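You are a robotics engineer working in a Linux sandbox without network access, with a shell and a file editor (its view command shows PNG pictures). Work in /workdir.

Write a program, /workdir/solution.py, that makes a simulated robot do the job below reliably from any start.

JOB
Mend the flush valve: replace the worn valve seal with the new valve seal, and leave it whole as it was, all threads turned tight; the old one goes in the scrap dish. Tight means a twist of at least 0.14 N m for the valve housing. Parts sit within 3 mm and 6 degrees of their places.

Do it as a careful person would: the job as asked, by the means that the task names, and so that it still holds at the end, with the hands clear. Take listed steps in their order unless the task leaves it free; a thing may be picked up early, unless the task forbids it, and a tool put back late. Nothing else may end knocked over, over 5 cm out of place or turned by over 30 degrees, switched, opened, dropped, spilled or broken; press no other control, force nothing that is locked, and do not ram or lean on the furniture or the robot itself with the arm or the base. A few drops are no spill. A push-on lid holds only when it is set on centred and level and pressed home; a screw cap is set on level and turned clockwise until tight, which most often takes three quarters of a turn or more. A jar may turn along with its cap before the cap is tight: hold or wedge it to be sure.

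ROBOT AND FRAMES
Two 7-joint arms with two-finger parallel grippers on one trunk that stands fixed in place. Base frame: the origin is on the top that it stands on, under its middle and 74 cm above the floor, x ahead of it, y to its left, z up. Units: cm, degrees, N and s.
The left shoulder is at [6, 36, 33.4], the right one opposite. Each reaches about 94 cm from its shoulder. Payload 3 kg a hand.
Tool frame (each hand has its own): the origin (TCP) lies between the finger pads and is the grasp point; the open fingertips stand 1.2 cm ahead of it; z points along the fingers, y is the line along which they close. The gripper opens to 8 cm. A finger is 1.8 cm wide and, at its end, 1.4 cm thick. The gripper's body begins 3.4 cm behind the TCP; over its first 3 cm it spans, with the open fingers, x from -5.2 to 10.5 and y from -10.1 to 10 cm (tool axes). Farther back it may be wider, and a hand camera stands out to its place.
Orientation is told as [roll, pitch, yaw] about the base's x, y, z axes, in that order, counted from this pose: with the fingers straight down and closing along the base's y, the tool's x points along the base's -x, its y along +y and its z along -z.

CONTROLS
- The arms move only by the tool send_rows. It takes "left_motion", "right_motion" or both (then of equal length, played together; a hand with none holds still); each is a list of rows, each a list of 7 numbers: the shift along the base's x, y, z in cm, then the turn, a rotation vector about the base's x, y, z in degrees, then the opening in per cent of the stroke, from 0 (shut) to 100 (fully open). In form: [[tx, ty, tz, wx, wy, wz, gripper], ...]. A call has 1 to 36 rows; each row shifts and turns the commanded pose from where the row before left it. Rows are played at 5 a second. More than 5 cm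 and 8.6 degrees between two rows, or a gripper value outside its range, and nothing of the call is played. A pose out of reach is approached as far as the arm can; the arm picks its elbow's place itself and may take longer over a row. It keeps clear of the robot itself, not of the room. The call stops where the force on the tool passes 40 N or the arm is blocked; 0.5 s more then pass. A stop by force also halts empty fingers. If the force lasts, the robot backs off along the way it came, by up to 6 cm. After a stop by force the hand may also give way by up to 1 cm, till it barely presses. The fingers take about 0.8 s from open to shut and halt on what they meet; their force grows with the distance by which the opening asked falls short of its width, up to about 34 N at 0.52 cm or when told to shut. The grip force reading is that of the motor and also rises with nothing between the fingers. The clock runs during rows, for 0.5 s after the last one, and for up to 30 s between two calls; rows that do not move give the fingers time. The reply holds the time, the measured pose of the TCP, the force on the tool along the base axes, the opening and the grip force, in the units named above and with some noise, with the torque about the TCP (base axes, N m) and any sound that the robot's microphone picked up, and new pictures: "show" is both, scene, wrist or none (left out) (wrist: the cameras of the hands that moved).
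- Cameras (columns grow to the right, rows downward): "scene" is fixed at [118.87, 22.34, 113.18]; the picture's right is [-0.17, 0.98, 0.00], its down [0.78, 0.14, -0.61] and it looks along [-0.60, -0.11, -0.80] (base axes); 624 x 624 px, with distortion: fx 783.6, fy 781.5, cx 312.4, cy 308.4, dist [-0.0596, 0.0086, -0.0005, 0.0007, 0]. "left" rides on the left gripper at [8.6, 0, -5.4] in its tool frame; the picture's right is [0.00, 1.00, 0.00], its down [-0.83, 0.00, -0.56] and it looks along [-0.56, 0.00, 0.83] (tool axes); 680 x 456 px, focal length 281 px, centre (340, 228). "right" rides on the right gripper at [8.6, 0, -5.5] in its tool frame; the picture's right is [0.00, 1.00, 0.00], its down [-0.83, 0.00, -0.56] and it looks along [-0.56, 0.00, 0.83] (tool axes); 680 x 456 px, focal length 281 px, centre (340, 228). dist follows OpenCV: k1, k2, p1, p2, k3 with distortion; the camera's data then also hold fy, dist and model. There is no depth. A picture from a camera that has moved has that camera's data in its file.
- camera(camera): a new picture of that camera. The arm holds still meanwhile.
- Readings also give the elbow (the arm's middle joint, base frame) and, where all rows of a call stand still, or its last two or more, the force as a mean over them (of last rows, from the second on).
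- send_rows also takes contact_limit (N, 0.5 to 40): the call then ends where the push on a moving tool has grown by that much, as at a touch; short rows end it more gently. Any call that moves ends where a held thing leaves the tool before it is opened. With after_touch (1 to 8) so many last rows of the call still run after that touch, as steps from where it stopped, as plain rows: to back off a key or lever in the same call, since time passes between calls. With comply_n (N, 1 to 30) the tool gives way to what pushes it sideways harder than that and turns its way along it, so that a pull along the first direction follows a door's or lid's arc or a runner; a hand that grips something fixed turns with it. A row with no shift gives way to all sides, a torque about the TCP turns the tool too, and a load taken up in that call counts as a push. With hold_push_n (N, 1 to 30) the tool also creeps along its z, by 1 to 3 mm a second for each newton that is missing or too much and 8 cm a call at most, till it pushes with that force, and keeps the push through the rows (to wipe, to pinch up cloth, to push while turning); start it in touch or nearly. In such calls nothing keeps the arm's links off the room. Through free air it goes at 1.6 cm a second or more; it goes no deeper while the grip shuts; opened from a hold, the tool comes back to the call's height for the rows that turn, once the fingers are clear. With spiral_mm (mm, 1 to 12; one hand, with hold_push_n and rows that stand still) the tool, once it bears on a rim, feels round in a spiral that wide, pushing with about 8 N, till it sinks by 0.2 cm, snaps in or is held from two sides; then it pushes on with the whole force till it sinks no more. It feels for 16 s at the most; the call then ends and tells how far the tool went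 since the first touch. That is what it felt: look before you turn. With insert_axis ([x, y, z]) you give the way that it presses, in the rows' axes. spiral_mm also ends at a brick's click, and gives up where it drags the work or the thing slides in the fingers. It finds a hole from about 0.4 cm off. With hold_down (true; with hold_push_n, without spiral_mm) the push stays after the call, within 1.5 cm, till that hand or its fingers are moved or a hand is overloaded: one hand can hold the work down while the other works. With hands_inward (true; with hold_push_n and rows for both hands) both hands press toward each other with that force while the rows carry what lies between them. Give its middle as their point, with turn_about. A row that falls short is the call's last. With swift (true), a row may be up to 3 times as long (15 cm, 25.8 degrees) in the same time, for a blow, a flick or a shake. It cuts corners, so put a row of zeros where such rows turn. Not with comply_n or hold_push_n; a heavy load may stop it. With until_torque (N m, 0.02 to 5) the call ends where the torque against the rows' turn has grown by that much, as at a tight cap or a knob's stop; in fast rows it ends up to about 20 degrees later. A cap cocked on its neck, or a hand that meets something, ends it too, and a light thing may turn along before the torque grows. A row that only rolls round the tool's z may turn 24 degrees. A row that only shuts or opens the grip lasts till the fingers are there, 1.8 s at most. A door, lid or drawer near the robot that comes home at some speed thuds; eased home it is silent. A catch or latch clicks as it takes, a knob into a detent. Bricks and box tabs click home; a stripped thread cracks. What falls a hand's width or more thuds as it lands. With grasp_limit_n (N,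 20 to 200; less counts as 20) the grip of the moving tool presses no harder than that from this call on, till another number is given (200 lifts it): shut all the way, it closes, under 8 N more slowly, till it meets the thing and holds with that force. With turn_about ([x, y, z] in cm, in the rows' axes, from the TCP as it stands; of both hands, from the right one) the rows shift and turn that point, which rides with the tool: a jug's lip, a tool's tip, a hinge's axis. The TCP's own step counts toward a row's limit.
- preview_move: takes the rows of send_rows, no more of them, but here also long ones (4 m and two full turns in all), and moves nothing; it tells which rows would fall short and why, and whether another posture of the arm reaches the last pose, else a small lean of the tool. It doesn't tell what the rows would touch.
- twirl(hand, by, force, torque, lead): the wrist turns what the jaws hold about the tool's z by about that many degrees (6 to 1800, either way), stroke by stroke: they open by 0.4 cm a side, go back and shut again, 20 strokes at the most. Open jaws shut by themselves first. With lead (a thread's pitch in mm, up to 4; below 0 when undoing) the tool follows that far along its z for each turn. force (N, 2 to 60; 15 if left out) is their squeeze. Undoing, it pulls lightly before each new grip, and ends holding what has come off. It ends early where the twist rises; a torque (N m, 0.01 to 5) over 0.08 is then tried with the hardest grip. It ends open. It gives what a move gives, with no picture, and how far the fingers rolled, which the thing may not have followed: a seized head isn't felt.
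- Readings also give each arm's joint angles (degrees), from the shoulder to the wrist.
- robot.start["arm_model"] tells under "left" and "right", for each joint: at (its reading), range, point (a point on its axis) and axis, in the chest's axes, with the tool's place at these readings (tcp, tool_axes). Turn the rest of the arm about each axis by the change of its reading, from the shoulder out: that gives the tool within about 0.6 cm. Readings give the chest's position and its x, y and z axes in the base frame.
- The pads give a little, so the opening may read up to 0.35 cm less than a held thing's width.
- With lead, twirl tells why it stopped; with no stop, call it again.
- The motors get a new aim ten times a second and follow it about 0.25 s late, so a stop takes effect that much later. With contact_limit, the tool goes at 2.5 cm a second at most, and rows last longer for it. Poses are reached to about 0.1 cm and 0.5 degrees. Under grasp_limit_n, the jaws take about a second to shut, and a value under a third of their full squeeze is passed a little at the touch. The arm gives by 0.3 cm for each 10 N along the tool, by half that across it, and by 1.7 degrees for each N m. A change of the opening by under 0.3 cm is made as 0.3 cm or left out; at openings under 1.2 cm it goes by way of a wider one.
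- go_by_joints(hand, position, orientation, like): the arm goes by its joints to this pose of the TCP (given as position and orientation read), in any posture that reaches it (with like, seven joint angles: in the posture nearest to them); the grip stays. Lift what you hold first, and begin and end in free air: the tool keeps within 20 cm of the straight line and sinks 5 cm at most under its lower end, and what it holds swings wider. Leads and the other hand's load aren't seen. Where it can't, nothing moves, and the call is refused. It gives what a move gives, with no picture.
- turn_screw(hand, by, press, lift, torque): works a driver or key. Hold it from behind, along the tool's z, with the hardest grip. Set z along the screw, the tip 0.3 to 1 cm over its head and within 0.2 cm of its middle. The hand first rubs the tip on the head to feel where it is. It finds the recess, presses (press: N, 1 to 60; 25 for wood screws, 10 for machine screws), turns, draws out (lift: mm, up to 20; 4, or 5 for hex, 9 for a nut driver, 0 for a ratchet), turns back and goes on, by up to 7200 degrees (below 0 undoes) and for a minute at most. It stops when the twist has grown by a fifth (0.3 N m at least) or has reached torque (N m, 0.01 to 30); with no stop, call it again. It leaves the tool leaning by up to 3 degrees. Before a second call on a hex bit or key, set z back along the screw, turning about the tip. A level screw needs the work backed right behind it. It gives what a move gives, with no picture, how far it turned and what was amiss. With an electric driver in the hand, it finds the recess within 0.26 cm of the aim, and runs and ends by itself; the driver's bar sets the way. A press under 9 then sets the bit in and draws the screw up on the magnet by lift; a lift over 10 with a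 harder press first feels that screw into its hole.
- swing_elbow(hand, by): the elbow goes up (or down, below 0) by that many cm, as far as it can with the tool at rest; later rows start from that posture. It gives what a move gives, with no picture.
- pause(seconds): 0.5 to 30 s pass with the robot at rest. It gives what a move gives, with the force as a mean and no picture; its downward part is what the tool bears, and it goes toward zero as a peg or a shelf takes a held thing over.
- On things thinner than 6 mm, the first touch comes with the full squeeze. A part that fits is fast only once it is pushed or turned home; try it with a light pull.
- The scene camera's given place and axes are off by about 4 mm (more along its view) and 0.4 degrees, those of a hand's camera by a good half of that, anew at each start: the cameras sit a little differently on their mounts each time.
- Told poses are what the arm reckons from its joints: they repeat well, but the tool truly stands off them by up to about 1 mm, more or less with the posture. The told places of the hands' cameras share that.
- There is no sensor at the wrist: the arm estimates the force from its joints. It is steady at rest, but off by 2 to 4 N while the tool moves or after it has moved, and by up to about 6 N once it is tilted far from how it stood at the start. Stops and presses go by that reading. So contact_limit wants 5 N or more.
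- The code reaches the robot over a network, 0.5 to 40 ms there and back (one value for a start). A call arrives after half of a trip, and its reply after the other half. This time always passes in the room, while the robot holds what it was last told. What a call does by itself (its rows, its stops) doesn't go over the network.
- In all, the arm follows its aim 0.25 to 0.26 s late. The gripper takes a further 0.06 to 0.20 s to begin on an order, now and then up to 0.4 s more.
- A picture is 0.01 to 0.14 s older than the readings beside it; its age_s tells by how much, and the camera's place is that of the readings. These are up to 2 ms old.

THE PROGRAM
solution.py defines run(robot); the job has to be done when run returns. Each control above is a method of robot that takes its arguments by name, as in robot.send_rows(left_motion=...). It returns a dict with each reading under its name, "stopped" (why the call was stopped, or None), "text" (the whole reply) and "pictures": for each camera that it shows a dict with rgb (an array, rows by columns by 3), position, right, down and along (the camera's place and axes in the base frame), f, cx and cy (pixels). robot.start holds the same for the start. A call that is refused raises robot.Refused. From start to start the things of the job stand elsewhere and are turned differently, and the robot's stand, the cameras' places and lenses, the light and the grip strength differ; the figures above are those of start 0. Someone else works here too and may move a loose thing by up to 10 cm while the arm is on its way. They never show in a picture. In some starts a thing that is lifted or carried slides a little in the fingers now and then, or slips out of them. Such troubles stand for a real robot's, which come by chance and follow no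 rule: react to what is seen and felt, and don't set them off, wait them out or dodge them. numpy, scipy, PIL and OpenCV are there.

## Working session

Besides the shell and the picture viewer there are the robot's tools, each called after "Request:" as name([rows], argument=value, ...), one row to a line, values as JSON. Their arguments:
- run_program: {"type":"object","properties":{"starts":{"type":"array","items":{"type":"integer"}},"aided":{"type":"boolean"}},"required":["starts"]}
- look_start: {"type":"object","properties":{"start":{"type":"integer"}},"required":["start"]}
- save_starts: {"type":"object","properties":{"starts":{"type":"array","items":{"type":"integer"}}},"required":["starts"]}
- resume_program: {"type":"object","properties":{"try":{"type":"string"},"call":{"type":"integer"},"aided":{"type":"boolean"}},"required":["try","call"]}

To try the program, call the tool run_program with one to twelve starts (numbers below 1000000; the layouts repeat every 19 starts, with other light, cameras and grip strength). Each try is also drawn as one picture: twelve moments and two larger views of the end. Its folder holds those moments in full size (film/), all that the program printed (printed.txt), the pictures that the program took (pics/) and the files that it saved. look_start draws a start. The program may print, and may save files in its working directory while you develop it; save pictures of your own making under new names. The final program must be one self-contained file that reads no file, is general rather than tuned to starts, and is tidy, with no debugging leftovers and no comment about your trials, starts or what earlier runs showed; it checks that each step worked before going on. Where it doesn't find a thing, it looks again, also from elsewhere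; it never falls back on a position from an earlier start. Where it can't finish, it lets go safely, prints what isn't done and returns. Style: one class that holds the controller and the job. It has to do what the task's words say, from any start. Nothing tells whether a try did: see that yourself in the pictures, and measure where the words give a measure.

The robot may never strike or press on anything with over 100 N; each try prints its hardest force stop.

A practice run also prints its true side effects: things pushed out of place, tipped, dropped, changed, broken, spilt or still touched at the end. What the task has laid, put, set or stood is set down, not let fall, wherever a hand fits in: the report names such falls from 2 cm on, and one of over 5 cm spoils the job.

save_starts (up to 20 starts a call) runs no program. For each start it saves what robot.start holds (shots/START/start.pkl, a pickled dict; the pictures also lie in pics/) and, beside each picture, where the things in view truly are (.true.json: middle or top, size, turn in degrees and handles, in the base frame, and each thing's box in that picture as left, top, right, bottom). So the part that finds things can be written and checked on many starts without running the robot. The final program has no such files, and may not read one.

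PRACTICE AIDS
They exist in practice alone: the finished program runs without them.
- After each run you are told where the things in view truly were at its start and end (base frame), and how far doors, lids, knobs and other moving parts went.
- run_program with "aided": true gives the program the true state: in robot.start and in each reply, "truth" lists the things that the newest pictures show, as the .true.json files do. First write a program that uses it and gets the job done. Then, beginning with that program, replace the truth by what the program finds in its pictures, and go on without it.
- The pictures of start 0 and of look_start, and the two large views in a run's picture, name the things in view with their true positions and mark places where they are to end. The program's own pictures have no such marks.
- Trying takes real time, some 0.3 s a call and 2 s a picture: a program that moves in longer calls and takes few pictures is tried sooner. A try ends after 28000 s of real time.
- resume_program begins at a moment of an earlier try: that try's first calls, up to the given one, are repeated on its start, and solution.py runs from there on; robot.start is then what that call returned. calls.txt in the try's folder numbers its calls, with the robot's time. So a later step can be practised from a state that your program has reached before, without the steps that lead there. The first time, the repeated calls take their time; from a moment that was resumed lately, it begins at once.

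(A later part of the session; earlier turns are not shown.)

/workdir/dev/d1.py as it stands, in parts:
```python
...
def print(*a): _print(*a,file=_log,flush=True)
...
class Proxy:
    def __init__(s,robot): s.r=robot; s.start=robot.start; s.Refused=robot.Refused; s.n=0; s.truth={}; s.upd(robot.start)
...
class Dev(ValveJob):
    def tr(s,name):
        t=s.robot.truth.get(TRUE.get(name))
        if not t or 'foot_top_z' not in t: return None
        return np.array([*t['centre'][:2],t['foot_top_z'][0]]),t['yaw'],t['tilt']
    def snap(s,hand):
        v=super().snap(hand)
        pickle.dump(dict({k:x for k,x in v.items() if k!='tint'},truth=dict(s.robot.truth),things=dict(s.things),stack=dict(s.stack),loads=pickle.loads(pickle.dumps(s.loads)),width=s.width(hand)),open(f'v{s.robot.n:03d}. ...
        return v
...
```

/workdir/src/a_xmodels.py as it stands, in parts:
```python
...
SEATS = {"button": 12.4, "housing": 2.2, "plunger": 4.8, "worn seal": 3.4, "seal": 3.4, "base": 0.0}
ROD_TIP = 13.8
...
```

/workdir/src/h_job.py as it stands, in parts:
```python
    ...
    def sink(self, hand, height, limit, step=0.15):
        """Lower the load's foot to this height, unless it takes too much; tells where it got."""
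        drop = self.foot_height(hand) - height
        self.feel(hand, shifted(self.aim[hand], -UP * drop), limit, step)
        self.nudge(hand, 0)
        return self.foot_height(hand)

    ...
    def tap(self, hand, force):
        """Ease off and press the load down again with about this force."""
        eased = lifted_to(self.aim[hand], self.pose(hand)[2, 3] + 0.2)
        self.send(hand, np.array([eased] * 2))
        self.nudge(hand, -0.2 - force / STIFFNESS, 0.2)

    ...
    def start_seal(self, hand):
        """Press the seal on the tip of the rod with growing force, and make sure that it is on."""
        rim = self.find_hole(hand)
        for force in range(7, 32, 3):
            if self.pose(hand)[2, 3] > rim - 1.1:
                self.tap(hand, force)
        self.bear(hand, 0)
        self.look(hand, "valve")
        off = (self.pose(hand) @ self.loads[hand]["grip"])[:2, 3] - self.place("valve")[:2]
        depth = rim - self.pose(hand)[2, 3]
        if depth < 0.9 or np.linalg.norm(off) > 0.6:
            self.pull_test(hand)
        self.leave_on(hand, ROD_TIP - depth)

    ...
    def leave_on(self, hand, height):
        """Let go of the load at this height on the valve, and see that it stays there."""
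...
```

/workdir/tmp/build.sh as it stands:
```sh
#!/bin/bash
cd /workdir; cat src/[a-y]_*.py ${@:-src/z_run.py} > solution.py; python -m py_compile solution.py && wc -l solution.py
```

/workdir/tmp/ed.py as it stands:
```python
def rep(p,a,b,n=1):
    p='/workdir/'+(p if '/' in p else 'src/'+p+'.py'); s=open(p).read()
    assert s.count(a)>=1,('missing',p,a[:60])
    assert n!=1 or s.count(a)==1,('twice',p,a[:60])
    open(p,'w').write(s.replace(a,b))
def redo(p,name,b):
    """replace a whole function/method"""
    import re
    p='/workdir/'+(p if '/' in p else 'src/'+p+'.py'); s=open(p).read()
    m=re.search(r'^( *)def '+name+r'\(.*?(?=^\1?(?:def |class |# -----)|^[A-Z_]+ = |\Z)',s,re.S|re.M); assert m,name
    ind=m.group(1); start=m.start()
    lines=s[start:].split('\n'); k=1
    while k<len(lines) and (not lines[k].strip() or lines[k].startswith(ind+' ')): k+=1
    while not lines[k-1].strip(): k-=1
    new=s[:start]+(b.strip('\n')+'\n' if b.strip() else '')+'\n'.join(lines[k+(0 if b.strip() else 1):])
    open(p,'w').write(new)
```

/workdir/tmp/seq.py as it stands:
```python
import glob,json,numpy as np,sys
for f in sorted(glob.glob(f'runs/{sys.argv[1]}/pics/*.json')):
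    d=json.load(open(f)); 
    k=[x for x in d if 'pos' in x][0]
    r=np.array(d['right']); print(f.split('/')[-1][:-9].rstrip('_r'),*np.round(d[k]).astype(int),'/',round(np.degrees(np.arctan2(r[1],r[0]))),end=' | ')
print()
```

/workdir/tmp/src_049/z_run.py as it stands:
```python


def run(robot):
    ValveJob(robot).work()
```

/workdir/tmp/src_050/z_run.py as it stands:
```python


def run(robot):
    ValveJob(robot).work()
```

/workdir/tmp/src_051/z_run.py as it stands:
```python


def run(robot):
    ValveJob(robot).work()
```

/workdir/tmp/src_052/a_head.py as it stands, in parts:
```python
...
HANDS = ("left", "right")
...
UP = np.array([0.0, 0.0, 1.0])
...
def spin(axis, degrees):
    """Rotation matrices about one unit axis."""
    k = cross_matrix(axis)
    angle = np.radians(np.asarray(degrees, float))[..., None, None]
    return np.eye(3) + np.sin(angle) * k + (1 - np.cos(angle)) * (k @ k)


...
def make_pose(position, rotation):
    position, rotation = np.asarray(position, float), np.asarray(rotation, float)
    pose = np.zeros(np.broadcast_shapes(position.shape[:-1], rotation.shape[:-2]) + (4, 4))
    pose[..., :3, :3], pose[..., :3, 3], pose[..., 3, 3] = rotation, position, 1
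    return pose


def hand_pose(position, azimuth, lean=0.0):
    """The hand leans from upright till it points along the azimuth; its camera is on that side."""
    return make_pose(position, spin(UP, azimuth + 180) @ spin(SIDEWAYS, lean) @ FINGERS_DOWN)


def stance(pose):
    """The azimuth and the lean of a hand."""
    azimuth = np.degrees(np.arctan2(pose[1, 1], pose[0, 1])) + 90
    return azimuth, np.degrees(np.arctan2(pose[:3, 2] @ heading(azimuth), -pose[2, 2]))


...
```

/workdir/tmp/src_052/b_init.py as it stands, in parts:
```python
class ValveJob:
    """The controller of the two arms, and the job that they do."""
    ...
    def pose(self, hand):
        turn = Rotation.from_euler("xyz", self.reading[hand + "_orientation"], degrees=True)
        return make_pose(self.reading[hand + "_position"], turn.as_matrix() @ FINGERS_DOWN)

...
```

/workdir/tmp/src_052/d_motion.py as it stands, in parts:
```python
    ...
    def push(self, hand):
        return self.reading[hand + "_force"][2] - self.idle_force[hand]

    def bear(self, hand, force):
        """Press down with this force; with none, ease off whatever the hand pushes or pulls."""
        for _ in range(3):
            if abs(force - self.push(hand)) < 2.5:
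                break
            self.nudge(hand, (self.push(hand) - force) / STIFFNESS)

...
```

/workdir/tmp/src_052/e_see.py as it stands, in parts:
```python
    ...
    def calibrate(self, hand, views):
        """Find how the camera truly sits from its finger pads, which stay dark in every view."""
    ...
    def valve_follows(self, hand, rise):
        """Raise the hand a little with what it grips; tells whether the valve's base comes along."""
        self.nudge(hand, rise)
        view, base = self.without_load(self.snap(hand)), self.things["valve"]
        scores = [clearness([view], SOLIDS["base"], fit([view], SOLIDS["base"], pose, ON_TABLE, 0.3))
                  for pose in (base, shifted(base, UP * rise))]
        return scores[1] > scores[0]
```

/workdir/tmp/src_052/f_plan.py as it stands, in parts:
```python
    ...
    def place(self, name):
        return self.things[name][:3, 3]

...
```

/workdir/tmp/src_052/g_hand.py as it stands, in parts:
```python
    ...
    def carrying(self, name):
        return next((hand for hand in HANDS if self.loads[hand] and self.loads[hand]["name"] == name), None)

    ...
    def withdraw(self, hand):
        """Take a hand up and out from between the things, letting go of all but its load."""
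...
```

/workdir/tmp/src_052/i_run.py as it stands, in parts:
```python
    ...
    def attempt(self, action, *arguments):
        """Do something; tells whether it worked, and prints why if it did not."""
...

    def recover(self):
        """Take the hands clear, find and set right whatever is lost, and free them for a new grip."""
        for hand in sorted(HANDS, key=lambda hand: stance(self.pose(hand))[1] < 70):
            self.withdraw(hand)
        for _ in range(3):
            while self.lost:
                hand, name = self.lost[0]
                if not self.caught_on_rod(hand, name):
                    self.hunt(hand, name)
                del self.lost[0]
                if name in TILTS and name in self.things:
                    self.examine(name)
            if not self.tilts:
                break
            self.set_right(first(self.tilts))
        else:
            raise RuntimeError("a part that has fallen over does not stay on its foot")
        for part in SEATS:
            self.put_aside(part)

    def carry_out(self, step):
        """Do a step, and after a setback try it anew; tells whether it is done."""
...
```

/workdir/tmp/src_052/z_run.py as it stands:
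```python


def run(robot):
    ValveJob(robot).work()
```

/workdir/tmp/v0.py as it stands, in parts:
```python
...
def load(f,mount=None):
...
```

```bash
cd /workdir && cat > dev/p1.py <<'EOF'

def run(robot):
    j=ValveJob(robot); h='left'; j.opening[h]=0
    def show(tag):
        r=j.reading; c=robot.camera(camera=h)
        print(tag,r[h+'_position'],r[h+'_orientation'],r[h+'_force'],r[h+'_ft_torque'],r[h+'_gripper_width'],[(t['name'][:9],np.round(t['centre'],2).tolist(),t.get('foot_top_z'),t.get('tilt')) for t in (c.get('truth') or []) if t['name'] in('valve base','new valve seal')])
    show('start')
    for f in range(7,32,3):
        try: j.tap(h,f)
        except RuntimeError as e: print(e)
        show(f)
EOF
tmp/build.sh dev/p1.py; sed -n 1,60p src/b_init.py
```

```text
1903 solution.py


class ValveJob:
    """The controller of the two arms, and the job that they do."""

    def __init__(self, robot):
        self.robot = robot
        self.reading = dict(robot.start)
        self.arms = {hand: self.read_arm(hand) for hand in HANDS}
        self.aim = {hand: self.pose(hand) for hand in HANDS}
        self.opening = dict.fromkeys(HANDS, 100.0)
        self.idle_force = dict.fromkeys(HANDS, 0.0)
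        self.mounts = dict.fromkeys(HANDS, np.eye(4))  # how each camera sits off its told place
        self.loads = dict.fromkeys(HANDS)  # what each hand carries, and how
        self.resting = dict.fromkeys(HANDS)  # the balls of each arm where it waits
        self.lost = []  # hands and what has slipped from them
        self.shunned = []  # hands and poses that they have failed to get to
        self.dice = np.random.default_rng(0)
        self.heard = ""
        self.free_space = np.zeros(MAP_SHAPE) + np.arange(MAP_SHAPE[2]) * MAP_CELL - TALLEST
        self.inland = None  # how far each cell of the table top is from its edge
        self.things = {}  # poses of what stands loose on the table
        self.tilts = {}  # how far those are tipped that have fallen over
        self.markings = None  # those of the button as it sat on the valve
        self.stack = {name: z for name, z in SEATS.items() if name != "seal"}  # what is on the valve
        self.home = None  # where the valve is to be left
        self.screwed = THREAD  # how far the housing is turned on

    # ------------------------------------------------------------------ readings

    def pose(self, hand):
        turn = Rotation.from_euler("xyz", self.reading[hand + "_orientation"], degrees=True)
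        return make_pose(self.reading[hand + "_position"], turn.as_matrix() @ FINGERS_DOWN)

    def joints(self, hand):
        return np.array(self.reading[hand + "_joint angles"])

    def width(self, hand):
        return self.reading[hand + "_gripper_width"]

    def standing(self, hand):
        return self.balls(hand, self.joints(hand))
```

Request:
resume_program(try="052_start98", call=298, aided=true)

```text
start 98: the program ran to its end; ended at 507 s after 28 calls; force stops 0; side effects: fv seal is still touched; picture: runs/054_start98/film.png
truly, at the start (base frame, cm): valve base middle [43.0, 8.7, 6.9], turned 98.0 degrees; new valve seal middle [17.7, -12.9, 1.1], turned 45.0 degrees; valve housing middle [43.0, 8.7, 7.3], turned 98.0 degrees; flush button middle [43.0, 8.7, 13.4], turned 98.0 degrees; scrap dish top [58.3, 24.4, 0.4], turned -110.0 degrees; scrap dish middle [58.3, 24.4, 1.1], turned 70.0 degrees; valve leaflet middle [24.6, 24.5, 13.3], turned 31.0 degrees
truly, at the end (base frame, cm): valve base middle [43.5, 8.6, 6.9], turned 102.0 degrees; new valve seal middle [43.5, 8.6, 11.5], turned -103.0 degrees; valve plunger middle [43.6, -19.5, 3.2], turned 90.0 degrees; valve float middle [43.5, -19.5, 1.8], turned 90.0 degrees; valve housing middle [63.1, -0.1, 5.1], turned 177.0 degrees; flush button middle [51.1, -9.2, 1.0], turned 60.0 degrees; worn valve seal middle [58.9, 23.7, 1.1], turned 3.0 degrees; scrap dish top [58.3, 24.9, 0.4], turned -111.0 degrees; valve leaflet middle [24.6, 24.5, 13.3], turned 31.0 degrees; scrap dish middle [58.3, 24.9, 1.1], turned 69.0 degrees; spares tray middle [17.6, -12.9, 0.6], turned 45.0 degrees
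start [43.1, 8.68, 14.89] [0.0, 0.1, 26.9] [-0.2, -2.0, 2.2] [0.34, 0.13, 0.01] 4.46 [('valve bas', [43.2, 8.7, 6.9], [0.0, 13.8], 0), ('new valve', [43.4, 8.7, 14.3], [13.5, 15.0], 1)]
7 [43.15, 8.62, 14.89] [0.0, 0.1, 26.9] [-1.7, 0.0, 9.8] [0.16, 0.07, 0.01] 4.46 [('valve bas', [43.3, 8.6, 6.9], [0.0, 13.8], 0), ('new valve', [43.4, 8.7, 14.2], [13.4, 15.1], 3)]
10 [43.19, 8.54, 14.86] [-0.2, 0.1, 26.9] [-0.9, 0.0, 10.9] [0.2, 0.05, 0.0] 4.46 [('valve bas', [43.3, 8.6, 6.9], [0.0, 13.8], 0), ('new valve', [43.5, 8.6, 14.2], [13.3, 15.1], 4)]
13 [43.22, 8.54, 14.84] [-0.1, 0.1, 26.9] [-2.4, 0.0, 13.1] [0.19, 0.13, 0.08] 4.46 [('valve bas', [43.4, 8.6, 6.9], [0.0, 13.8], 0), ('new valve', [43.5, 8.6, 14.2], [13.2, 15.2], 5)]
16 [43.18, 8.57, 14.71] [-0.1, 0.1, 26.8] [-4.0, 0.6, 16.2] [0.23, 0.16, -0.03] 4.46 [('valve bas', [43.3, 8.6, 6.9], [0.0, 13.8], 0), ('new valve', [43.5, 8.6, 14.1], [12.6, 15.5], 14)]
19 [43.23, 8.59, 14.47] [-0.2, 0.1, 27.0] [-4.8, 0.4, 16.9] [0.16, 0.1, 0.14] 4.46 [('valve bas', [43.4, 8.6, 6.9], [0.0, 13.8], 0), ('new valve', [43.6, 8.7, 13.8], [12.4, 15.3], 15)]
22 [43.25, 8.54, 14.23] [-0.3, 0.0, 26.8] [-4.0, 2.3, 20.2] [0.15, 0.09, 0.06] 4.46 [('valve bas', [43.5, 8.6, 6.9], [0.0, 13.8], 0), ('new valve', [43.6, 8.6, 13.6], [12.1, 15.1], 15)]
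25 [43.25, 8.5, 13.66] [-0.3, 0.0, 26.9] [-1.2, -0.6, 15.4] [0.33, 0.11, 0.05] 4.46 [('valve bas', [43.5, 8.5, 6.9], [0.0, 13.8], 0), ('new valve', [43.6, 8.5, 13.1], [12.0, 14.1], 7)]
28 [43.29, 8.5, 12.97] [-0.3, -0.1, 26.9] [-0.1, 0.2, 14.9] [0.21, 0.09, 0.09] 4.46 [('valve bas', [43.5, 8.6, 6.9], [0.0, 13.8], 0), ('new valve', [43.6, 8.5, 12.4], [11.5, 13.3], 4)]
31 [43.25, 8.55, 12.09] [-0.3, 0.0, 27.0] [0.3, -0.8, 14.8] [0.23, -0.05, 0.05] 4.46 [('valve bas', [43.5, 8.6, 6.9], [0.0, 13.8], 0), ('new valve', [43.5, 8.6, 11.5], [10.7, 12.4], 3)]
```

```bash
cd /workdir && tmp/build.sh && cmp solution.py tmp/final_052.py
```

```text
1896 solution.py
```

```bash
cd /workdir && python tmp/seq.py 052_start98 | tail -32; cat tmp/pv.py; ls runs/052_start98/film runs/054_start98/pics
```

```text
000 48 36 38 / 90 | 000 47 -9 39 / 90 | 000_s 113 13 62 / 91 | 008 22 -12 55 / 150 | 012 55 -9 53 / 180 | 015 51 -46 53 / 165 | 021 22 12 55 / 30 | 025 55 9 53 / 0 | 028 51 46 53 / 15 | 035 58 0 31 / 60 | 040 34 10 28 / 80 | 049 34 10 23 / 80 | 055 34 10 19 / 80 | 058 34 11 24 / 80 | 060 34 11 24 / 80 | 070 45 -3 19 / 41 | 077 45 -3 19 / 41 | 084 41 1 33 / 165 | 087 41 0 22 / 165 | 098 47 1 17 / -155 | 107 51 7 17 / -99 | 117 52 7 17 / -99 | 126 52 7 17 / -99 | 135 52 7 17 / -99 | 144 52 7 17 / -99 | 153 52 7 17 / -99 | 162 51 7 18 / -99 | 171 52 7 17 / -99 | 175 41 1 17 / 165 | 177 41 0 19 / 165 | 182 60 -8 27 / 159 | 188 60 -8 27 / 159 | 191 45 0 30 / -168 | 195 45 0 22 / -168 | 200 45 0 16 / -168 | 205 44 -28 24 / -180 | 211 44 -28 24 / -180 | 220 34 -6 30 / -30 | 226 42 8 32 / 130 | 230 42 7 27 / 130 | 274 58 26 22 / 22 | 275 58 26 22 / 22 | 283 58 25 24 / 22 | 290 27 -10 16 / -75 | 293 27 -10 7 / -75 | 298 27 -10 4 / -75 | 302 72 23 16 / 15 | 310 72 23 16 / 15 | 313 75 22 19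 / 0 | 316 75 22 10 / 0 | 321 75 22 7 / 0 | 326 35 5 25 / 117 | 333 35 6 21 / 117 | 361 24 -5 19 / 90 | 367 25 -4 19 / 90 | 374 29 -7 43 / 120 | 377 47 -9 43 / 165 | 380 29 10 43 / 90 | 383 29 -22 43 / 120 | 386 17 -4 43 / 75 | 
import sys,cv2,numpy as np,glob
# pv.py out cols run:n[:x0,y0,x1,y1] ... from pics/
ims=[]
for a in sys.argv[3:]:
    p=a.split(':'); im=cv2.imread(glob.glob(f'runs/{p[0]}/pics/{int(p[1]):03d}_*.png')[0])
    if len(p)>2:
        x0,y0,x1,y1=map(int,p[2].split(',')); im=im[y0:y1,x0:x1]
    im=cv2.resize(im,(600,int(600*im.shape[0]/im.shape[1])),interpolation=cv2.INTER_CUBIC).copy()
    cv2.putText(im,a,(5,15),0,.5,(0,255,0),1); ims.append(im)
c=int(sys.argv[2]); H=max(i.shape[0] for i in ims)
ims=[np.pad(i,((0,H-i.shape[0]),(0,0),(0,0))) for i in ims]
while len(ims)%c: ims.append(ims[0]*0)
cv2.imwrite(sys.argv[1],np.vstack([np.hstack(ims[i:i+c]) for i in range(0,len(ims),c)]))
runs/052_start98/film:
00_0s.png
01_28s.png
02_58s.png
03_89s.png
04_119s.png
05_148s.png
06_175s.png
07_218s.png
08_282s.png
09_355s.png
10_441s.png
11_548s.png

runs/054_start98/pics:
341_left.json
341_left.png
344_left.json
344_left.png
347_left.json
347_left.png
350_left.json
350_left.png
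353_left.json
353_left.png
356_left.json
356_left.png
359_left.json
359_left.png
362_left.json
362_left.png
365_left.json
365_left.png
369_left.json
369_left.png
```

```bash
cd /workdir && cat src/e_see.py
```

```text
    # ------------------------------------------------------------------ seeing

    def snap(self, hand):
        """A view from the hand's camera, with a mask of what its fingers hide."""
        reply = self.robot.camera(camera=hand)
        self.note(hand, reply)
        picture, tool = reply["pictures"][hand], self.pose(hand)
        told = make_pose(picture["position"], np.transpose([picture[k] for k in ("right", "down", "along")]))
        on_hand = np.linalg.inv(tool) @ told
        view = dict(hand=hand, tool=tool, on_hand=on_hand, camera=tool @ self.mounts[hand] @ on_hand,
                    f=picture["f"], centre=np.array([picture["cx"], picture["cy"]]),
                    rgb=picture["rgb"], tint=tints(picture["rgb"]),
                    hidden=np.zeros(picture["rgb"].shape[:2], np.uint8))
        for corners in finger_solids(self.width(hand)):
            cover(view["hidden"], view, placed(tool, corners))
        view["hidden"] = cv2.dilate(view["hidden"], np.ones((3, 3), np.uint8))
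        return view

    def calibrate(self, hand, views):
        """Find how the camera truly sits from its finger pads, which stay dark in every view."""
        grey = np.max([view["rgb"].mean(2) for view in views], 0)
        bench = dict(views[0], camera=views[0]["on_hand"], hidden=0 * views[0]["hidden"])
        pads, half = finger_solids(self.width(hand))[:2], self.width(hand) / 2 + 0.2
        dark = lookup(grey, project(bench, np.mean(pads, 1))).mean()
        bench["pad"] = np.clip((dark + 70 - grey) / 50, 0, 1)
        solids = [(None, box((-1, 1), (-half, half), (-0.6, 1.3)))] + [("pad", pad) for pad in pads]
        freedoms = np.vstack([np.eye(6)[:3], np.append(np.zeros(3), bench["camera"][:3, 2])])
        pose = fit([bench], solids, np.eye(4), freedoms, 0.4)
        if clearness([bench], solids, pose) > 0.5:
            self.mounts[hand] = np.linalg.inv(pose)
        for view in views:
            view["camera"] = view["tool"] @ self.mounts[hand] @ view["on_hand"]

    def chart(self, views):
        """Map the table: space is free wherever a camera has seen bare wood through it."""
        cells = np.moveaxis(np.indices(MAP_SHAPE), 0, -1) * MAP_CELL + MAP_CORNER
        clear = np.zeros(MAP_SHAPE, bool)
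        for view in views:
            wood = ndimage.distance_transform_edt(cv2.medianBlur(likeness(view, "wood"), 5) > 0.5)
            depth = (cells - view["camera"][:3, 3]) @ view["camera"][:3, 2]
            clear |= lookup(wood, project(view, cells)) * depth / view["f"] > 0.7
        patches, _ = ndimage.label(clear[..., 0])
        bare = clear[..., 0] & (np.bincount(patches.ravel())[patches] > 40)
        table = np.zeros(bare.shape, np.uint8)
        cv2.fillConvexPoly(table, cv2.convexHull(cv2.findNonZero(bare.astype(np.uint8))), 1)
        self.inland = ndimage.distance_transform_edt(np.pad(table, 1))[1:-1, 1:-1] * MAP_CELL
        standing = ~clear[..., 0] & (self.inland > MAP_CELL)
        known = [(*pose[:2, 3], 8.5) for pose in self.things.values()]
        for x, y, radius in known + [(x, y, radius + 2.5) for x, y, radius, _ in TRUNK_POSTS]:
            standing &= np.hypot(cells[..., 0, 0] - x, cells[..., 0, 1] - y) > radius
        solid = ~clear & ndimage.binary_opening(standing)[..., None] & (cells[..., 2] < TALLEST)
        solid = ndimage.binary_propagation(solid & (cells[..., 2] == 0), np.ones((3, 3, 3)), solid)
        solid = np.logical_or.accumulate(solid[..., ::-1], 2)[..., ::-1]
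        self.free_space = ndimage.distance_transform_edt(~solid) * MAP_CELL

    def solids(self, name):
        """The model of a thing; that of the valve has the parts that now show on it."""
        if name in self.tilts:
            pose = tipped(name, self.tilts[name])
            return [(colour or "pale", placed(pose, corners)) for colour, corners in SOLIDS[name]]
        if name != "valve":
            return SOLIDS[name]
        shown = [part for part in SEATS if part in self.stack
                 and ("housing" not in self.stack or part in ("button", "housing", "base"))]
        return [(None if part == "worn seal" else colour, corners + UP * self.stack[part])
                for part in shown for colour, corners in SOLIDS[part]]

    def spot(self, views, name, around, radius):
        """Note where the views show a thing near a place; tells how clearly they do, if at all."""
        solids = self.solids(name)
        guess = make_pose(at_height(around, 0), self.things.get(name, np.eye(4))[:3, :3])
        pose, score = search(views, solids, guess, radius)
        others = [other[:2, 3] for key, other in self.things.items() if key not in (name, "tray")]
        taken = "seal" not in name and any(np.linalg.norm(pose[:2, 3] - other) < 3 for other in others)
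        if score < 0.45 or taken:
            return 0.0
        if "seal" in name:
            ring = pose[:3, 3] + 3.6 * heading(AZIMUTHS)
            if max(lookup(likeness(view, "wood"), project(view, ring)).mean() for view in views) < 0.4:
                pose = fit(views, solids, shifted(pose, UP * TRAY_FLOOR), ON_TABLE[:2])
                score = clearness(views[-1:], solids, pose) if len(views) == 1 else score
                if name == "seal":
                    self.things["tray"] = pose
        if name in self.things and self.tilts.get(name) != 90:  # a round outline does not tell the turn
            change = wrapped(yaw_of(pose) - yaw_of(self.things[name]), 180) * (name == "valve")
            pose = make_pose(pose[:3, 3], turned(self.things[name], change)[:3, :3])
        self.things[name] = pose
        return score

    def spot_fallen(self, views, name, around, radius):
        """The same for a thing that may have fallen over, which is noted too."""
        def spot_at(tilt):
            self.tilts = {part: old for part, old in {**self.tilts, name: tilt}.items() if old}
            return self.spot(views, name, around, radius)

        return spot_at(max(TILTS[name], key=spot_at) if name in TILTS else 0)

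    def without_load(self, view):
        """The view with what the hand carries masked out."""
        load, hidden = self.loads[view["hand"]], view["hidden"].copy()
        for _, corners in self.solids(load["name"]) if load else ():
            cover(hidden, view, placed(view["tool"] @ load["grip"], corners * 1.1))
        return dict(view, hidden=hidden)

    def look(self, hand, name):
        """Look at a thing, and at the load on the way; tells how far it is from where it was."""
        before = self.things[name]
        view = self.snap(hand)
        if self.loads[hand]:
            self.check_load(view)
        views = [self.without_load(view)]
        if not (self.spot(views, name, before[:3, 3], 2) or self.spot(views, name, before[:3, 3], 14)):
            self.lost.append((hand, name))
            raise RuntimeError(f"the {name} is not where it was")
        return np.linalg.norm((self.things[name] - before)[:2, 3])

    def confirm(self, hand, name):
        if self.look(hand, name) > 1.2:
            raise RuntimeError(f"the {name} has moved")

    def hunt(self, hand, name):
        """Look for a thing from high up, from more and more places."""
        around, views = self.place(name), []
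        self.rest(OTHER[hand])
        for offset in ((0, 0), (15, 0), (0, 15), (0, -15), (-12, 0)):
            poses = [hand_pose(at_height(around[:2] + offset, z), AZIMUTHS, 34) for z in (34, 44)]
            if self.goes_to(hand, np.concatenate(poses)):
                views.append(self.without_load(self.snap(hand)))
                if self.spot_fallen(views, name, around, 15 + 8 * len(views)):
                    return
        raise RuntimeError(f"the {name} is nowhere to be seen")

    def button_turn(self, view, pose):
        """How far its markings show the button to be turned from a pose, if they show at all."""
        seen, agreement = markings(view, pose), []
        for turn in range(360):
            known = cv2.warpAffine(self.markings, cv2.getRotationMatrix2D((50, 50), -turn, 1), seen.shape)
            agreement.append(cv2.matchTemplate(seen, known[6:-6, 6:-6], cv2.TM_CCOEFF_NORMED).max())
        return np.argmax(agreement) if max(agreement) > 0.5 else None

    def examine(self, part):
        """See from close by how a part rests that has fallen, and how the button is turned."""
        option = self.hover(part, lambda: self.lift_option(part))
        self.come_close(option, part, self.grip_kind(part))
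        view = self.snap(option["hand"])
        self.spot_fallen([view], part, self.place(part), 3)
        if part == "button" and part not in self.tilts:
            turn = self.button_turn(view, self.things[part])
            if turn is None:
                self.tilts[part] = 180
            else:
                self.things[part] = turned(self.things[part], turn)
        self.withdraw(option["hand"])

    def shows(self, hand, part):
        """Whether a part is to be seen where it should be on the valve."""
        view = self.snap(hand)
        colour, corners = first(solid for solid in SOLIDS[part] if solid[0])
        inner = (corners + corners.mean(0)) / 2 + UP * self.stack[part]
        return lookup(likeness(view, colour), project(view, placed(self.things["valve"], inner))).mean() > 0.25

    def caught_on_rod(self, hand, part):
        """Whether a part that was lost over the valve has dropped onto it, which is then noted."""
        seal_top = self.stack.get("seal", SEATS["seal"]) + GRIPS["seal"][2]
        rests = {"button": SEATS["button"], "housing": SEATS["housing"] + THREAD_RISE, "plunger": seal_top}
        if part not in rests or np.linalg.norm((self.place(part) - self.place("valve"))[:2]) > 2:
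            return False
        self.stack[part] = rests[part]
        caught = self.shows(hand, part)
        del (self.things if caught else self.stack)[part]
        return caught

    def held_solids(self, load):
        if load["name"] == "button" and "button" not in self.tilts:
            return BUTTON_RING
        squash = min(load["width"] / 4.25, 1) if load["name"] == "seal" else 1
        return [(colour, corners * (1, squash, 1)) for colour, corners in self.solids(load["name"])]

    def learn_load(self, view):
        """See how a thing sits in the fingers while it still stands level at a known height."""
        load = self.loads[view["hand"]]
        solids, pose = self.held_solids(load), view["tool"] @ load["grip"]
        start = turned(pose, stance(view["tool"])[0] - yaw_of(pose))
        level = fit([view], solids, start, ON_TABLE[:2], 0.6)
        load["grip"] = np.linalg.inv(view["tool"]) @ make_pose(level[:3, 3], pose[:3, :3])
        load["seen"] = np.linalg.inv(view["tool"]) @ fit([view], solids, level, IN_HAND, 0.2)

    def check_load(self, view):
        """Follow how far a carried thing has slid in the fingers, and how far the button has turned."""
        load = self.loads[view["hand"]]
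        if load["seen"] is not None:
            pose = fit([view], self.held_solids(load), view["tool"] @ load["seen"], IN_HAND, 0.8)
            slide = np.clip((np.linalg.inv(view["tool"]) @ pose - load["seen"])[:3, 3], -0.8, 0.8)
            load["grip"], load["slide"] = shifted(load["grip"], slide - load["slide"]), slide
            if load["name"] == "button":
                turn = self.button_turn(view, view["tool"] @ load["grip"]) or 0
                load["grip"] = load["grip"] @ turned(np.eye(4), turn)

    def valve_follows(self, hand, rise):
        """Raise the hand a little with what it grips; tells whether the valve's base comes along."""
        self.nudge(hand, rise)
        view, base = self.without_load(self.snap(hand)), self.things["valve"]
        scores = [clearness([view], SOLIDS["base"], fit([view], SOLIDS["base"], pose, ON_TABLE, 0.3))
                  for pose in (base, shifted(base, UP * rise))]
        return scores[1] > scores[0]
```

```bash
cd /workdir && python tmp/pv.py tmp/a.png 3 052_start98:326:190,150,490,400 052_start98:333:190,150,490,400 052_start98:361:190,150,490,400 054_start98:341:190,150,490,400 054_start98:356:190,150,490,400 054_start98:369:190,150,490,400; grep -n "GRIPS\|SEATS =\|ROD_TIP =\|THREAD" src/a_xmodels.py; sed -n '/^GRIPS/,/^$/p' src/a_xmodels.py
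```

```text
25:SEATS = {"button": 12.4, "housing": 2.2, "plunger": 4.8, "worn seal": 3.4, "seal": 3.4, "base": 0.0}
26:ROD_TIP = 13.8
28:THREAD = 720.0  # degrees from where the housing catches to where it is tight
29:THREAD_RISE = 0.6  # how much higher it sits before that turn
32:GRIPS = {"button": (1.45, 4.1, 1.9), "housing": (9.2, 5.55, 10.2), "plunger": (6.1, 1.75, 6.4),
49:    return hand_pose(foot + UP * GRIPS[name][0] - short * heading(azimuth), azimuth, lean)
54:    foot = (-LYING[part][1], 0, LYING[part][0]) if tilt == 90 else UP * GRIPS[part][2]
62:    face = placed(centred, np.stack([x, y, np.full_like(x, GRIPS["button"][2])], -1))
GRIPS = {"button": (1.45, 4.1, 1.9), "housing": (9.2, 5.55, 10.2), "plunger": (6.1, 1.75, 6.4),
         "seal": (1.38, 4.0, 1.4), "worn seal": (1.5, 4.0, 1.4),
         "valve": (11.6, 5.55, 14.3), "base": (12.6, 0.75, 13.8), "lying button": (2.3, 4.1, 4.2),
         "lying housing": (3.1, 5.55, 5.6), "lying plunger": (2.4, 1.75, 4.4)}
# The tilts at which a part that has fallen can be told from its outline.
TILTS = {"button": (0, 90), "housing": (0, 90, 180), "plunger": (0, 90), "seal": (0, 180)}
# Parts on their side: the height of their axis, how far from their foot they are gripped,
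# and how far the hand leans to stand them up.
LYING = {"button": (2.08, 0.95, 48), "housing": (2.8, 7.0, 90), "plunger": (2.15, 5.4, 80)}
LEANS = (0, 15, 30, 45, 60)  # those at which the whole valve may be gripped
ON_TABLE = np.eye(6)[[0, 1, 5]]
IN_HAND = np.eye(6)[:3]
```

View /workdir/tmp/a.png

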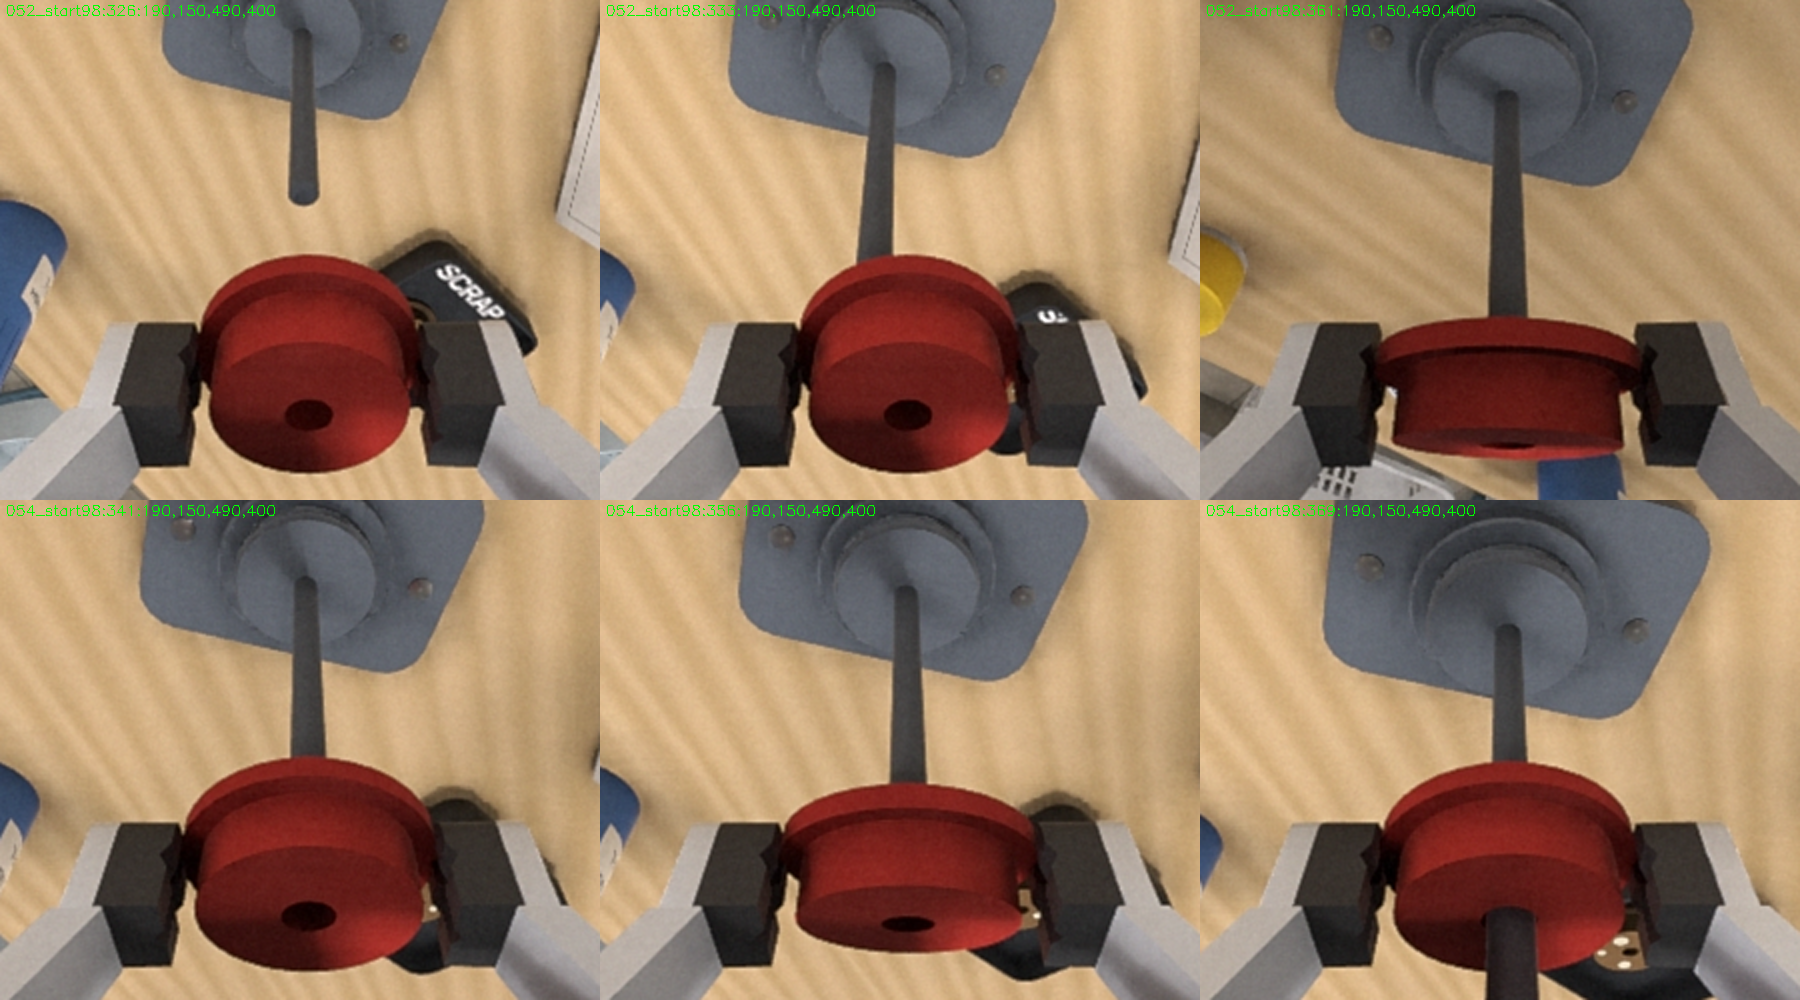

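```bash
cd /workdir && python - <<'EOF'
import sys; sys.path.insert(0,'tmp')
from ed import *
rep('h_job','''            if self.pose(hand)[2, 3] > rim - 1.1:
                self.tap(hand, force)''','''            if self.pose(hand)[2, 3] > rim - 1.1 and self.push(hand) < 27:
                self.tap(hand, force)''')
rep('i_run','''    def recover(self):''','''    def unhook(self, hand):
        """Leave a push-fit part on the rod if it is caught there, so as not to carry the valve off."""
        if hand not in (self.carrying("seal"), self.carrying("button")):
            return
        self.aim[hand] = self.pose(hand)
        foot = (self.aim[hand] @ self.loads[hand]["grip"])[:3, 3] - self.place("valve")
        if np.hypot(*foot[:2]) < 1 and foot[2] < ROD_TIP + 1:
            self.bear(hand, 0)
            if self.valve_follows(hand, 1.2):
                self.leave_on(hand, self.sink(hand, SEATS["button"] - 1, 6))

    def recover(self):''')
rep('i_run','''[1] < 70):
            self.withdraw(hand)''','''[1] < 70):
            self.unhook(hand)
            self.withdraw(hand)''')
EOF
diff -r tmp/src_052 src; ls -d runs/*_start{3,22,41,60,79} ; ls runs/*_start{3,22,41,60,79}/state_6.pkl 2>/dev/null
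```

```text
diff -r tmp/src_052/h_job.py src/h_job.py
366c366
<             if self.pose(hand)[2, 3] > rim - 1.1:
---
>             if self.pose(hand)[2, 3] > rim - 1.1 and self.push(hand) < 27:
diff -r tmp/src_052/i_run.py src/i_run.py
12a13,23
>     def unhook(self, hand):
>         """Leave a push-fit part on the rod if it is caught there, so as not to carry the valve off."""
>         if hand not in (self.carrying("seal"), self.carrying("button")):
>             return
>         self.aim[hand] = self.pose(hand)
>         foot = (self.aim[hand] @ self.loads[hand]["grip"])[:3, 3] - self.place("valve")
>         if np.hypot(*foot[:2]) < 1 and foot[2] < ROD_TIP + 1:
>             self.bear(hand, 0)
>             if self.valve_follows(hand, 1.2):
>                 self.leave_on(hand, self.sink(hand, SEATS["button"] - 1, 6))
> 
15a27
>             self.unhook(hand)
runs/021_start3
runs/033_start22
runs/038_start41
runs/047_start41
runs/048_start60
runs/050_start79
runs/051_start79
runs/033_start22/state_6.pkl
runs/038_start41/state_6.pkl
runs/047_start41/state_6.pkl
runs/051_start79/state_6.pkl
```

```bash
cd /workdir && cat > dev/p2.py <<'EOF'

def run(robot):
    p=Proxy(robot); j=Dev.__new__(Dev); j.robot=p; j.reading=dict(robot.start)
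    st=pickle.load(open('/workdir/runs/051_start79/state_6.pkl','rb'))[4]
    ValveJob.__init__(j,p) if 'arm_model' in robot.start else j.__dict__.update(st)
    for k in ('free_space','inland','home','resting'): setattr(j,k,st[k])
    h='left'; j.aim={s:j.pose(s) for s in HANDS}; j.opening={'left':0,'right':100.}; j.idle_force={'left':0.,'right':0.}
    P=lambda x,y,a=0,z=0: make_pose((x,y,z),spin(UP,a))
    j.things={'valve':P(43.4,8.6,102),'dish':P(58.3,24.9,69),'tray':P(17.6,-12.9),'plunger':P(43.6,-19.5),'housing':P(63.1,-.1,177),'button':P(51.1,-9.2,60),'worn seal':P(58.9,23.7,0,.4)}
    j.stack={'base':0.}; j.screwed=0; j.loads=dict.fromkeys(HANDS); j.mounts=dict.fromkeys(HANDS,np.eye(4))
    for s,ns in (('left',(21,25,28)),('right',(8,12,15))):
        v=ValveJob.snap(j,s); w=j.reading[s+'_gripper_width']; j.reading[s+'_gripper_width']=7.99
        j.calibrate(s,[dict(v,rgb=cv2.imread(f'/workdir/runs/052_start98/pics/{n:03d}_{s}.png')[...,::-1].copy()) for n in ns]); j.reading[s+'_gripper_width']=w
    g=np.linalg.inv(hand_pose((43.1,8.68,14.89),stance(j.pose(h))[0]))@P(43.3,8.7,0,13.5)
    j.loads[h]=dict(name='seal',grip=g,upright=.7,width=4.46,seen=None,slide=np.zeros(3))
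    print('at',j.reading['left_position'],j.reading['left_force'],j.tr('seal'),j.tr('valve'))
    go(j,h)
    for step in (j.fit_seal,j.fit_plunger):
        print('STEP',step.__name__); ok=j.carry_out(step); _print(step.__name__,ok,j.stack,j.tr('seal'))
EOF
cat > dev/p2a.py <<'EOF'
def go(j,h):
    _print('recover',j.attempt(j.recover),j.stack,j.tr('seal'),j.tr('valve'))
EOF
tmp/build.sh dev/d1.py dev/p2.py dev/p2a.py
```

```text
2002 solution.py
```

Request:
resume_program(try="052_start98", call=316, aided=true)

```text
start 98: the program ran to its end; ended at 584 s after 51 calls; force stops 1, the hardest at 44 N; side effects: none; picture: runs/055_start98/film.png
truly, at the start (base frame, cm): valve base middle [43.0, 8.7, 6.9], turned 98.0 degrees; new valve seal middle [17.7, -12.9, 1.1], turned 45.0 degrees; valve housing middle [43.0, 8.7, 7.3], turned 98.0 degrees; flush button middle [43.0, 8.7, 13.4], turned 98.0 degrees; scrap dish top [58.3, 24.4, 0.4], turned -110.0 degrees; scrap dish middle [58.3, 24.4, 1.1], turned 70.0 degrees; valve leaflet middle [24.6, 24.5, 13.3], turned 31.0 degrees
truly, at the end (base frame, cm): valve base middle [44.1, 8.6, 6.9], turned 101.0 degrees; new valve seal middle [44.1, 8.7, 4.1], turned -102.0 degrees; valve plunger middle [44.0, 8.5, 8.0], turned 165.0 degrees; valve float middle [44.1, 8.6, 6.6], turned 165.0 degrees; valve housing middle [63.1, -0.1, 5.1], turned 177.0 degrees; flush button middle [51.1, -9.2, 1.0], turned 60.0 degrees; worn valve seal middle [58.9, 23.7, 1.1], turned 3.0 degrees; scrap dish top [58.3, 24.9, 0.4], turned -111.0 degrees; valve leaflet middle [24.6, 24.5, 13.3], turned 31.0 degrees; scrap dish middle [58.3, 24.9, 1.1], turned 69.0 degrees; spares tray middle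 [17.6, -12.9, 0.6], turned 45.0 degrees
recover True {'base': 0.0, 'seal': np.float64(12.860730139509004)} (array([43.7,  8.6, 11.9]), -103.0, 24) (array([43.6,  8.5,  0. ]), 101.0, 0)
fit_seal True {'base': 0.0, 'seal': np.float64(9.84)} (array([44. ,  8.7,  9.8]), -105.0, 1)
fit_plunger True {'base': 0.0, 'seal': 3.4, 'plunger': 4.8} (array([44.1,  8.7,  3.4]), -102.0, 0)
```

```bash
cd /workdir && cp tmp/final_052.py solution.py; d=$(ls -d runs/*_start98 | tail -1); echo $d; cut -c1-230 $d/log.txt | head -90
```

```text
runs/055_start98
at [43.31, 8.52, 14.21] [1.0, -3.7, 1.5] (array([43.7,  8.6, 11.9]), -103.0, 24) (array([43.5,  8.5,  0. ]), 101.0, 0)
   .3 509s l 7  p[43.27, 8.53, 15.42] o[-0.3, -0.1, 27.0] f[0.4, -2.9, -3.3] tz-0.04 w4.46 
   .5 511s l 18 {'contact_limit': 6} p[43.32, 8.54, 14.23] o[-0.3, -0.1, 27.0] f[1.1, -0.8, -1.9] tz0.06 w4.46 stopped in row 10 (left hand): the force on the tool changed by as much as was asked; the commanded pose now lies on th
   .6 512s l 3  p[43.33, 8.54, 14.25] o[-0.3, -0.1, 27.0] f[0.9, -0.8, -1.8] tz0.05 w4.46 
   .7 514s l 2  p[43.33, 8.54, 14.25] o[-0.3, -0.1, 27.0] f[0.3, -1.1, -0.2] tz0.03 w6.05 
   .8 515s l 5  p[43.29, 8.56, 18.98] o[-0.3, -0.1, 27.0] f[0.8, -2.0, 0.7] tz-0.16 w6.05 
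  spot#9 valve 2 [43.53  8.57  0.  ] 100.8 err [-0.07  0.07  0.  ] yaw 101.0 tilt 0
STEP fit_seal
   .11 521s l 24  p[24.99, 65.96, 46.06] o[0.2, 0.1, 0.1] f[0.4, -1.6, 1.0] tz-0.09 w6.05 
   .13 528s r 33  p[43.49, 8.61, 24.76] o[0.3, -0.1, 160.8] f[0.6, -1.1, 1.4] tz0.15 w7.96 
  spot#15 valve 2 [43.63  8.47  0.  ] 100.8 err [ 0.03 -0.03  0.  ] yaw 101.0 tilt 0
   .16 530s r 2  p[43.49, 8.6, 24.76] o[0.3, -0.1, 160.7] f[0.6, -1.1, 1.4] tz0.13 w1.48 
   .17 531s r 5  p[43.66, 8.43, 17.98] o[-0.4, 0.2, 160.8] f[0.6, 1.0, 1.7] tz-0.04 w1.48 
   .18 532s r 2  p[43.55, 8.5, 16.86] o[0.3, -0.1, 160.8] f[1.2, 2.3, 0.8] tz-0.08 w1.48 
   .19 538s r 27 {'contact_limit': 30} p[43.66, 8.72, 12.49] o[-0.6, 0.5, 161.0] f[1.9, -0.1, 16.9] tz0.0 w1.55 
   .20 540s r 6  p[43.6, 8.5, 12.49] o[-0.3, 0.3, 161.0] f[0.6, 0.2, 0.4] tz-0.06 w1.48 
   .21 542s r 6  p[43.54, 8.47, 19.03] o[-0.3, 0.4, 160.9] f[1.7, 0.2, 1.1] tz-0.01 w1.48 
STEP fit_plunger
   .22 546s r 17  p[43.69, -19.45, 18.09] o[-0.2, -0.4, 59.9] f[-0.1, -0.1, 2.3] tz0.04 w1.48 
  spot#24 plunger 2 [ 43.58 -19.51   0.  ] 0.0 err [-0.02 -0.01  0.  ] yaw 90.0 tilt 0
   .25 548s r 2  p[43.69, -19.45, 18.08] o[-0.2, -0.4, 59.9] f[-0.1, -0.1, 2.3] tz0.05 w3.96 
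   .26 549s r 6  p[43.54, -19.54, 9.32] o[0.2, 0.1, 59.9] f[-0.4, -0.8, 1.1] tz0.1 w3.96 
  spot#27 plunger 2 [ 43.61 -19.52   0.  ] 0.0 err [ 0.01 -0.02  0.  ] yaw 90.0 tilt 0
   .28 550s r 3  p[43.58, -19.44, 8.3] o[0.2, 0.1, 60.0] f[0.7, 0.1, 0.9] tz-0.03 w3.96 
   .29 552s r 5 {'contact_limit': 8} p[43.62, -19.57, 6.71] o[-0.3, -0.2, 60.0] f[1.1, 0.5, 0.8] tz0.14 w3.96 
   .30 553s r 4 {'contact_limit': 7} p[43.63, -19.55, 6.1] o[0.2, 0.1, 60.0] f[-0.5, 0.3, 2.3] tz0.13 w3.96 
   .31 554s r 2  p[43.63, -19.55, 6.1] o[0.2, 0.1, 60.0] f[-0.4, 0.2, 2.3] tz0.12 w1.69 
  learn#32 plunger [ 43.77 -19.59   0.  ] up [ 0. -0.] err [ 0.07 -0.09  0.  ] yaw 0 90.0 tilt 0
   .33 557s r 8  p[43.62, -19.49, 18.13] o[0.2, 0.1, 60.0] f[-0.8, -1.2, 0.8] tz0.15 w1.69 
   .34 560s r 14  p[43.55, 8.31, 24.1] o[-0.1, 0.1, 130.8] f[0.1, 0.2, 1.7] tz0.15 w1.69 
  check#36 plunger [43.58  8.51 17.87] up [-0. -0.] err [ 0.08  0.21 -0.13] yaw 71 161.0 tilt 0
  spot#36 valve 2 [44.1   8.69  0.  ] 100.3 err [ 0.1  -0.01  0.  ] yaw 101.0 tilt 0
   .37 562s r 7  p[44.12, 8.46, 21.43] o[0.5, 0.1, 130.8] f[1.9, -0.4, -0.1] tz0.05 w1.69 
   .38 563s r 3  p[44.1, 8.52, 20.86] o[0.4, 0.1, 130.8] f[1.5, -1.8, 0.9] tz0.13 w1.69 
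   .39 564s r 2  p[44.11, 8.52, 20.38] o[-0.3, 0.1, 130.8] f[1.5, -0.1, 0.4] tz-0.04 w1.69 
   .40 567s r 10 {'contact_limit': 7} p[44.06, 8.53, 19.0] o[-0.3, 0.1, 130.8] f[1.2, -1.8, 1.7] tz0.04 w1.69 
   .41 568s r 3  p[44.07, 8.53, 19.0] o[-0.3, 0.1, 130.8] f[1.1, -1.8, 1.7] tz0.01 w1.69 
   .42 575s r 33 {'contact_limit': 24} p[44.11, 8.67, 11.37] o[-0.3, 0.2, 130.9] f[-2.0, -3.4, 14.7] tz-0.04 w1.69 
   .43 576s r 3  p[44.11, 8.67, 11.32] o[-0.4, 0.1, 130.9] f[-1.7, -3.0, 13.9] tz-0.04 w1.69 
   .44 578s r 5  p[44.11, 8.7, 10.86] o[-0.5, 0.2, 130.9] f[-1.9, -2.7, 16.3] tz-0.02 w1.69 
   .45 579s r 4  p[44.1, 8.76, 10.8] o[-0.5, 0.1, 130.8] f[-3.4, -4.9, 26.2] tz-0.01 w1.69 
   .46 581s r 7  p[44.06, 8.52, 10.78] o[-0.3, 0.0, 130.8] f[-0.8, -0.1, 1.4] tz0.07 w1.69 
  check#47 plunger [44.16  8.62  4.75] up [-0.01 -0.01] err [ 0.06  0.12 -0.05] yaw 71 165.0 tilt 0
   .48 582s r 2  p[44.06, 8.53, 10.78] o[-0.3, 0.0, 130.8] f[-0.4, -0.7, 1.1] tz0.07 w3.38 
   .49 584s r 7  p[44.07, 8.53, 18.99] o[-0.4, 0.0, 130.8] f[0.6, 1.7, 2.5] tz0.12 w3.38 
  spot#50 valve 2 [44.15  8.58  0.  ] 100.6 err [ 0.05 -0.02  0.  ] yaw 101.0 tilt 0
```

```bash
cd /workdir && tmp/build.sh && for d in runs/052_start*; do echo "== $d"; cut -c1-200 $d/printed.txt; done; awk 'length>120' solution.py | wc -l; python -m pyflakes solution.py 2>&1 | head; grep -n "print(" solution.py; grep -n "open(\|pickle\|truth" solution.py
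```

```text
1908 solution.py
== runs/052_start88
The flush valve is mended.
== runs/052_start89
The flush valve is mended.
== runs/052_start90
The flush valve is mended.
== runs/052_start91
The flush valve is mended.
== runs/052_start92
The flush valve is mended.
== runs/052_start93
The flush valve is mended.
== runs/052_start94
The flush valve is mended.
== runs/052_start95
The flush valve is mended.
== runs/052_start96
Setback: the seal has slid in the fingers
The flush valve is mended.
== runs/052_start97
Setback: the plunger has slid in the fingers
The flush valve is mended.
== runs/052_start98
Setback: the left hand was stopped at its work: stopped in row 10 (left hand): the force on the tool passed its limit at 44 N (the readings are from after the stop); the commanded pose is now the meas
Setback: the left hand was stopped on its way: stopped in row 2 (left hand): the force on the tool passed its limit at 56 N (the readings are from after the stop); the commanded pose is now the measur
Setback: the left hand has lost the seal
Setback: the seal is nowhere to be seen
Not done: put the new seal on; push the seal home with the plunger; set the housing on; turn the housing tight; press the button on; stand the valve back in its place; take the hands clear.
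== runs/052_start99
Setback: the seal has slid in the fingers
The flush valve is mended.
0
python3.13: No module named pyflakes
1846:            print(f"Setback: {setback}")
1902:                print("Not done: " + "; ".join(title for title, _ in steps[done:]) + ".")
1904:        print("The flush valve is mended.")
```

```bash
cd /workdir && cp solution.py tmp/final_056.py && rm -rf tmp/src_056 && cp -r src tmp/src_056 && tail -5 solution.py
```

```text
        print("The flush valve is mended.")


def run(robot):
    ValveJob(robot).work()
```

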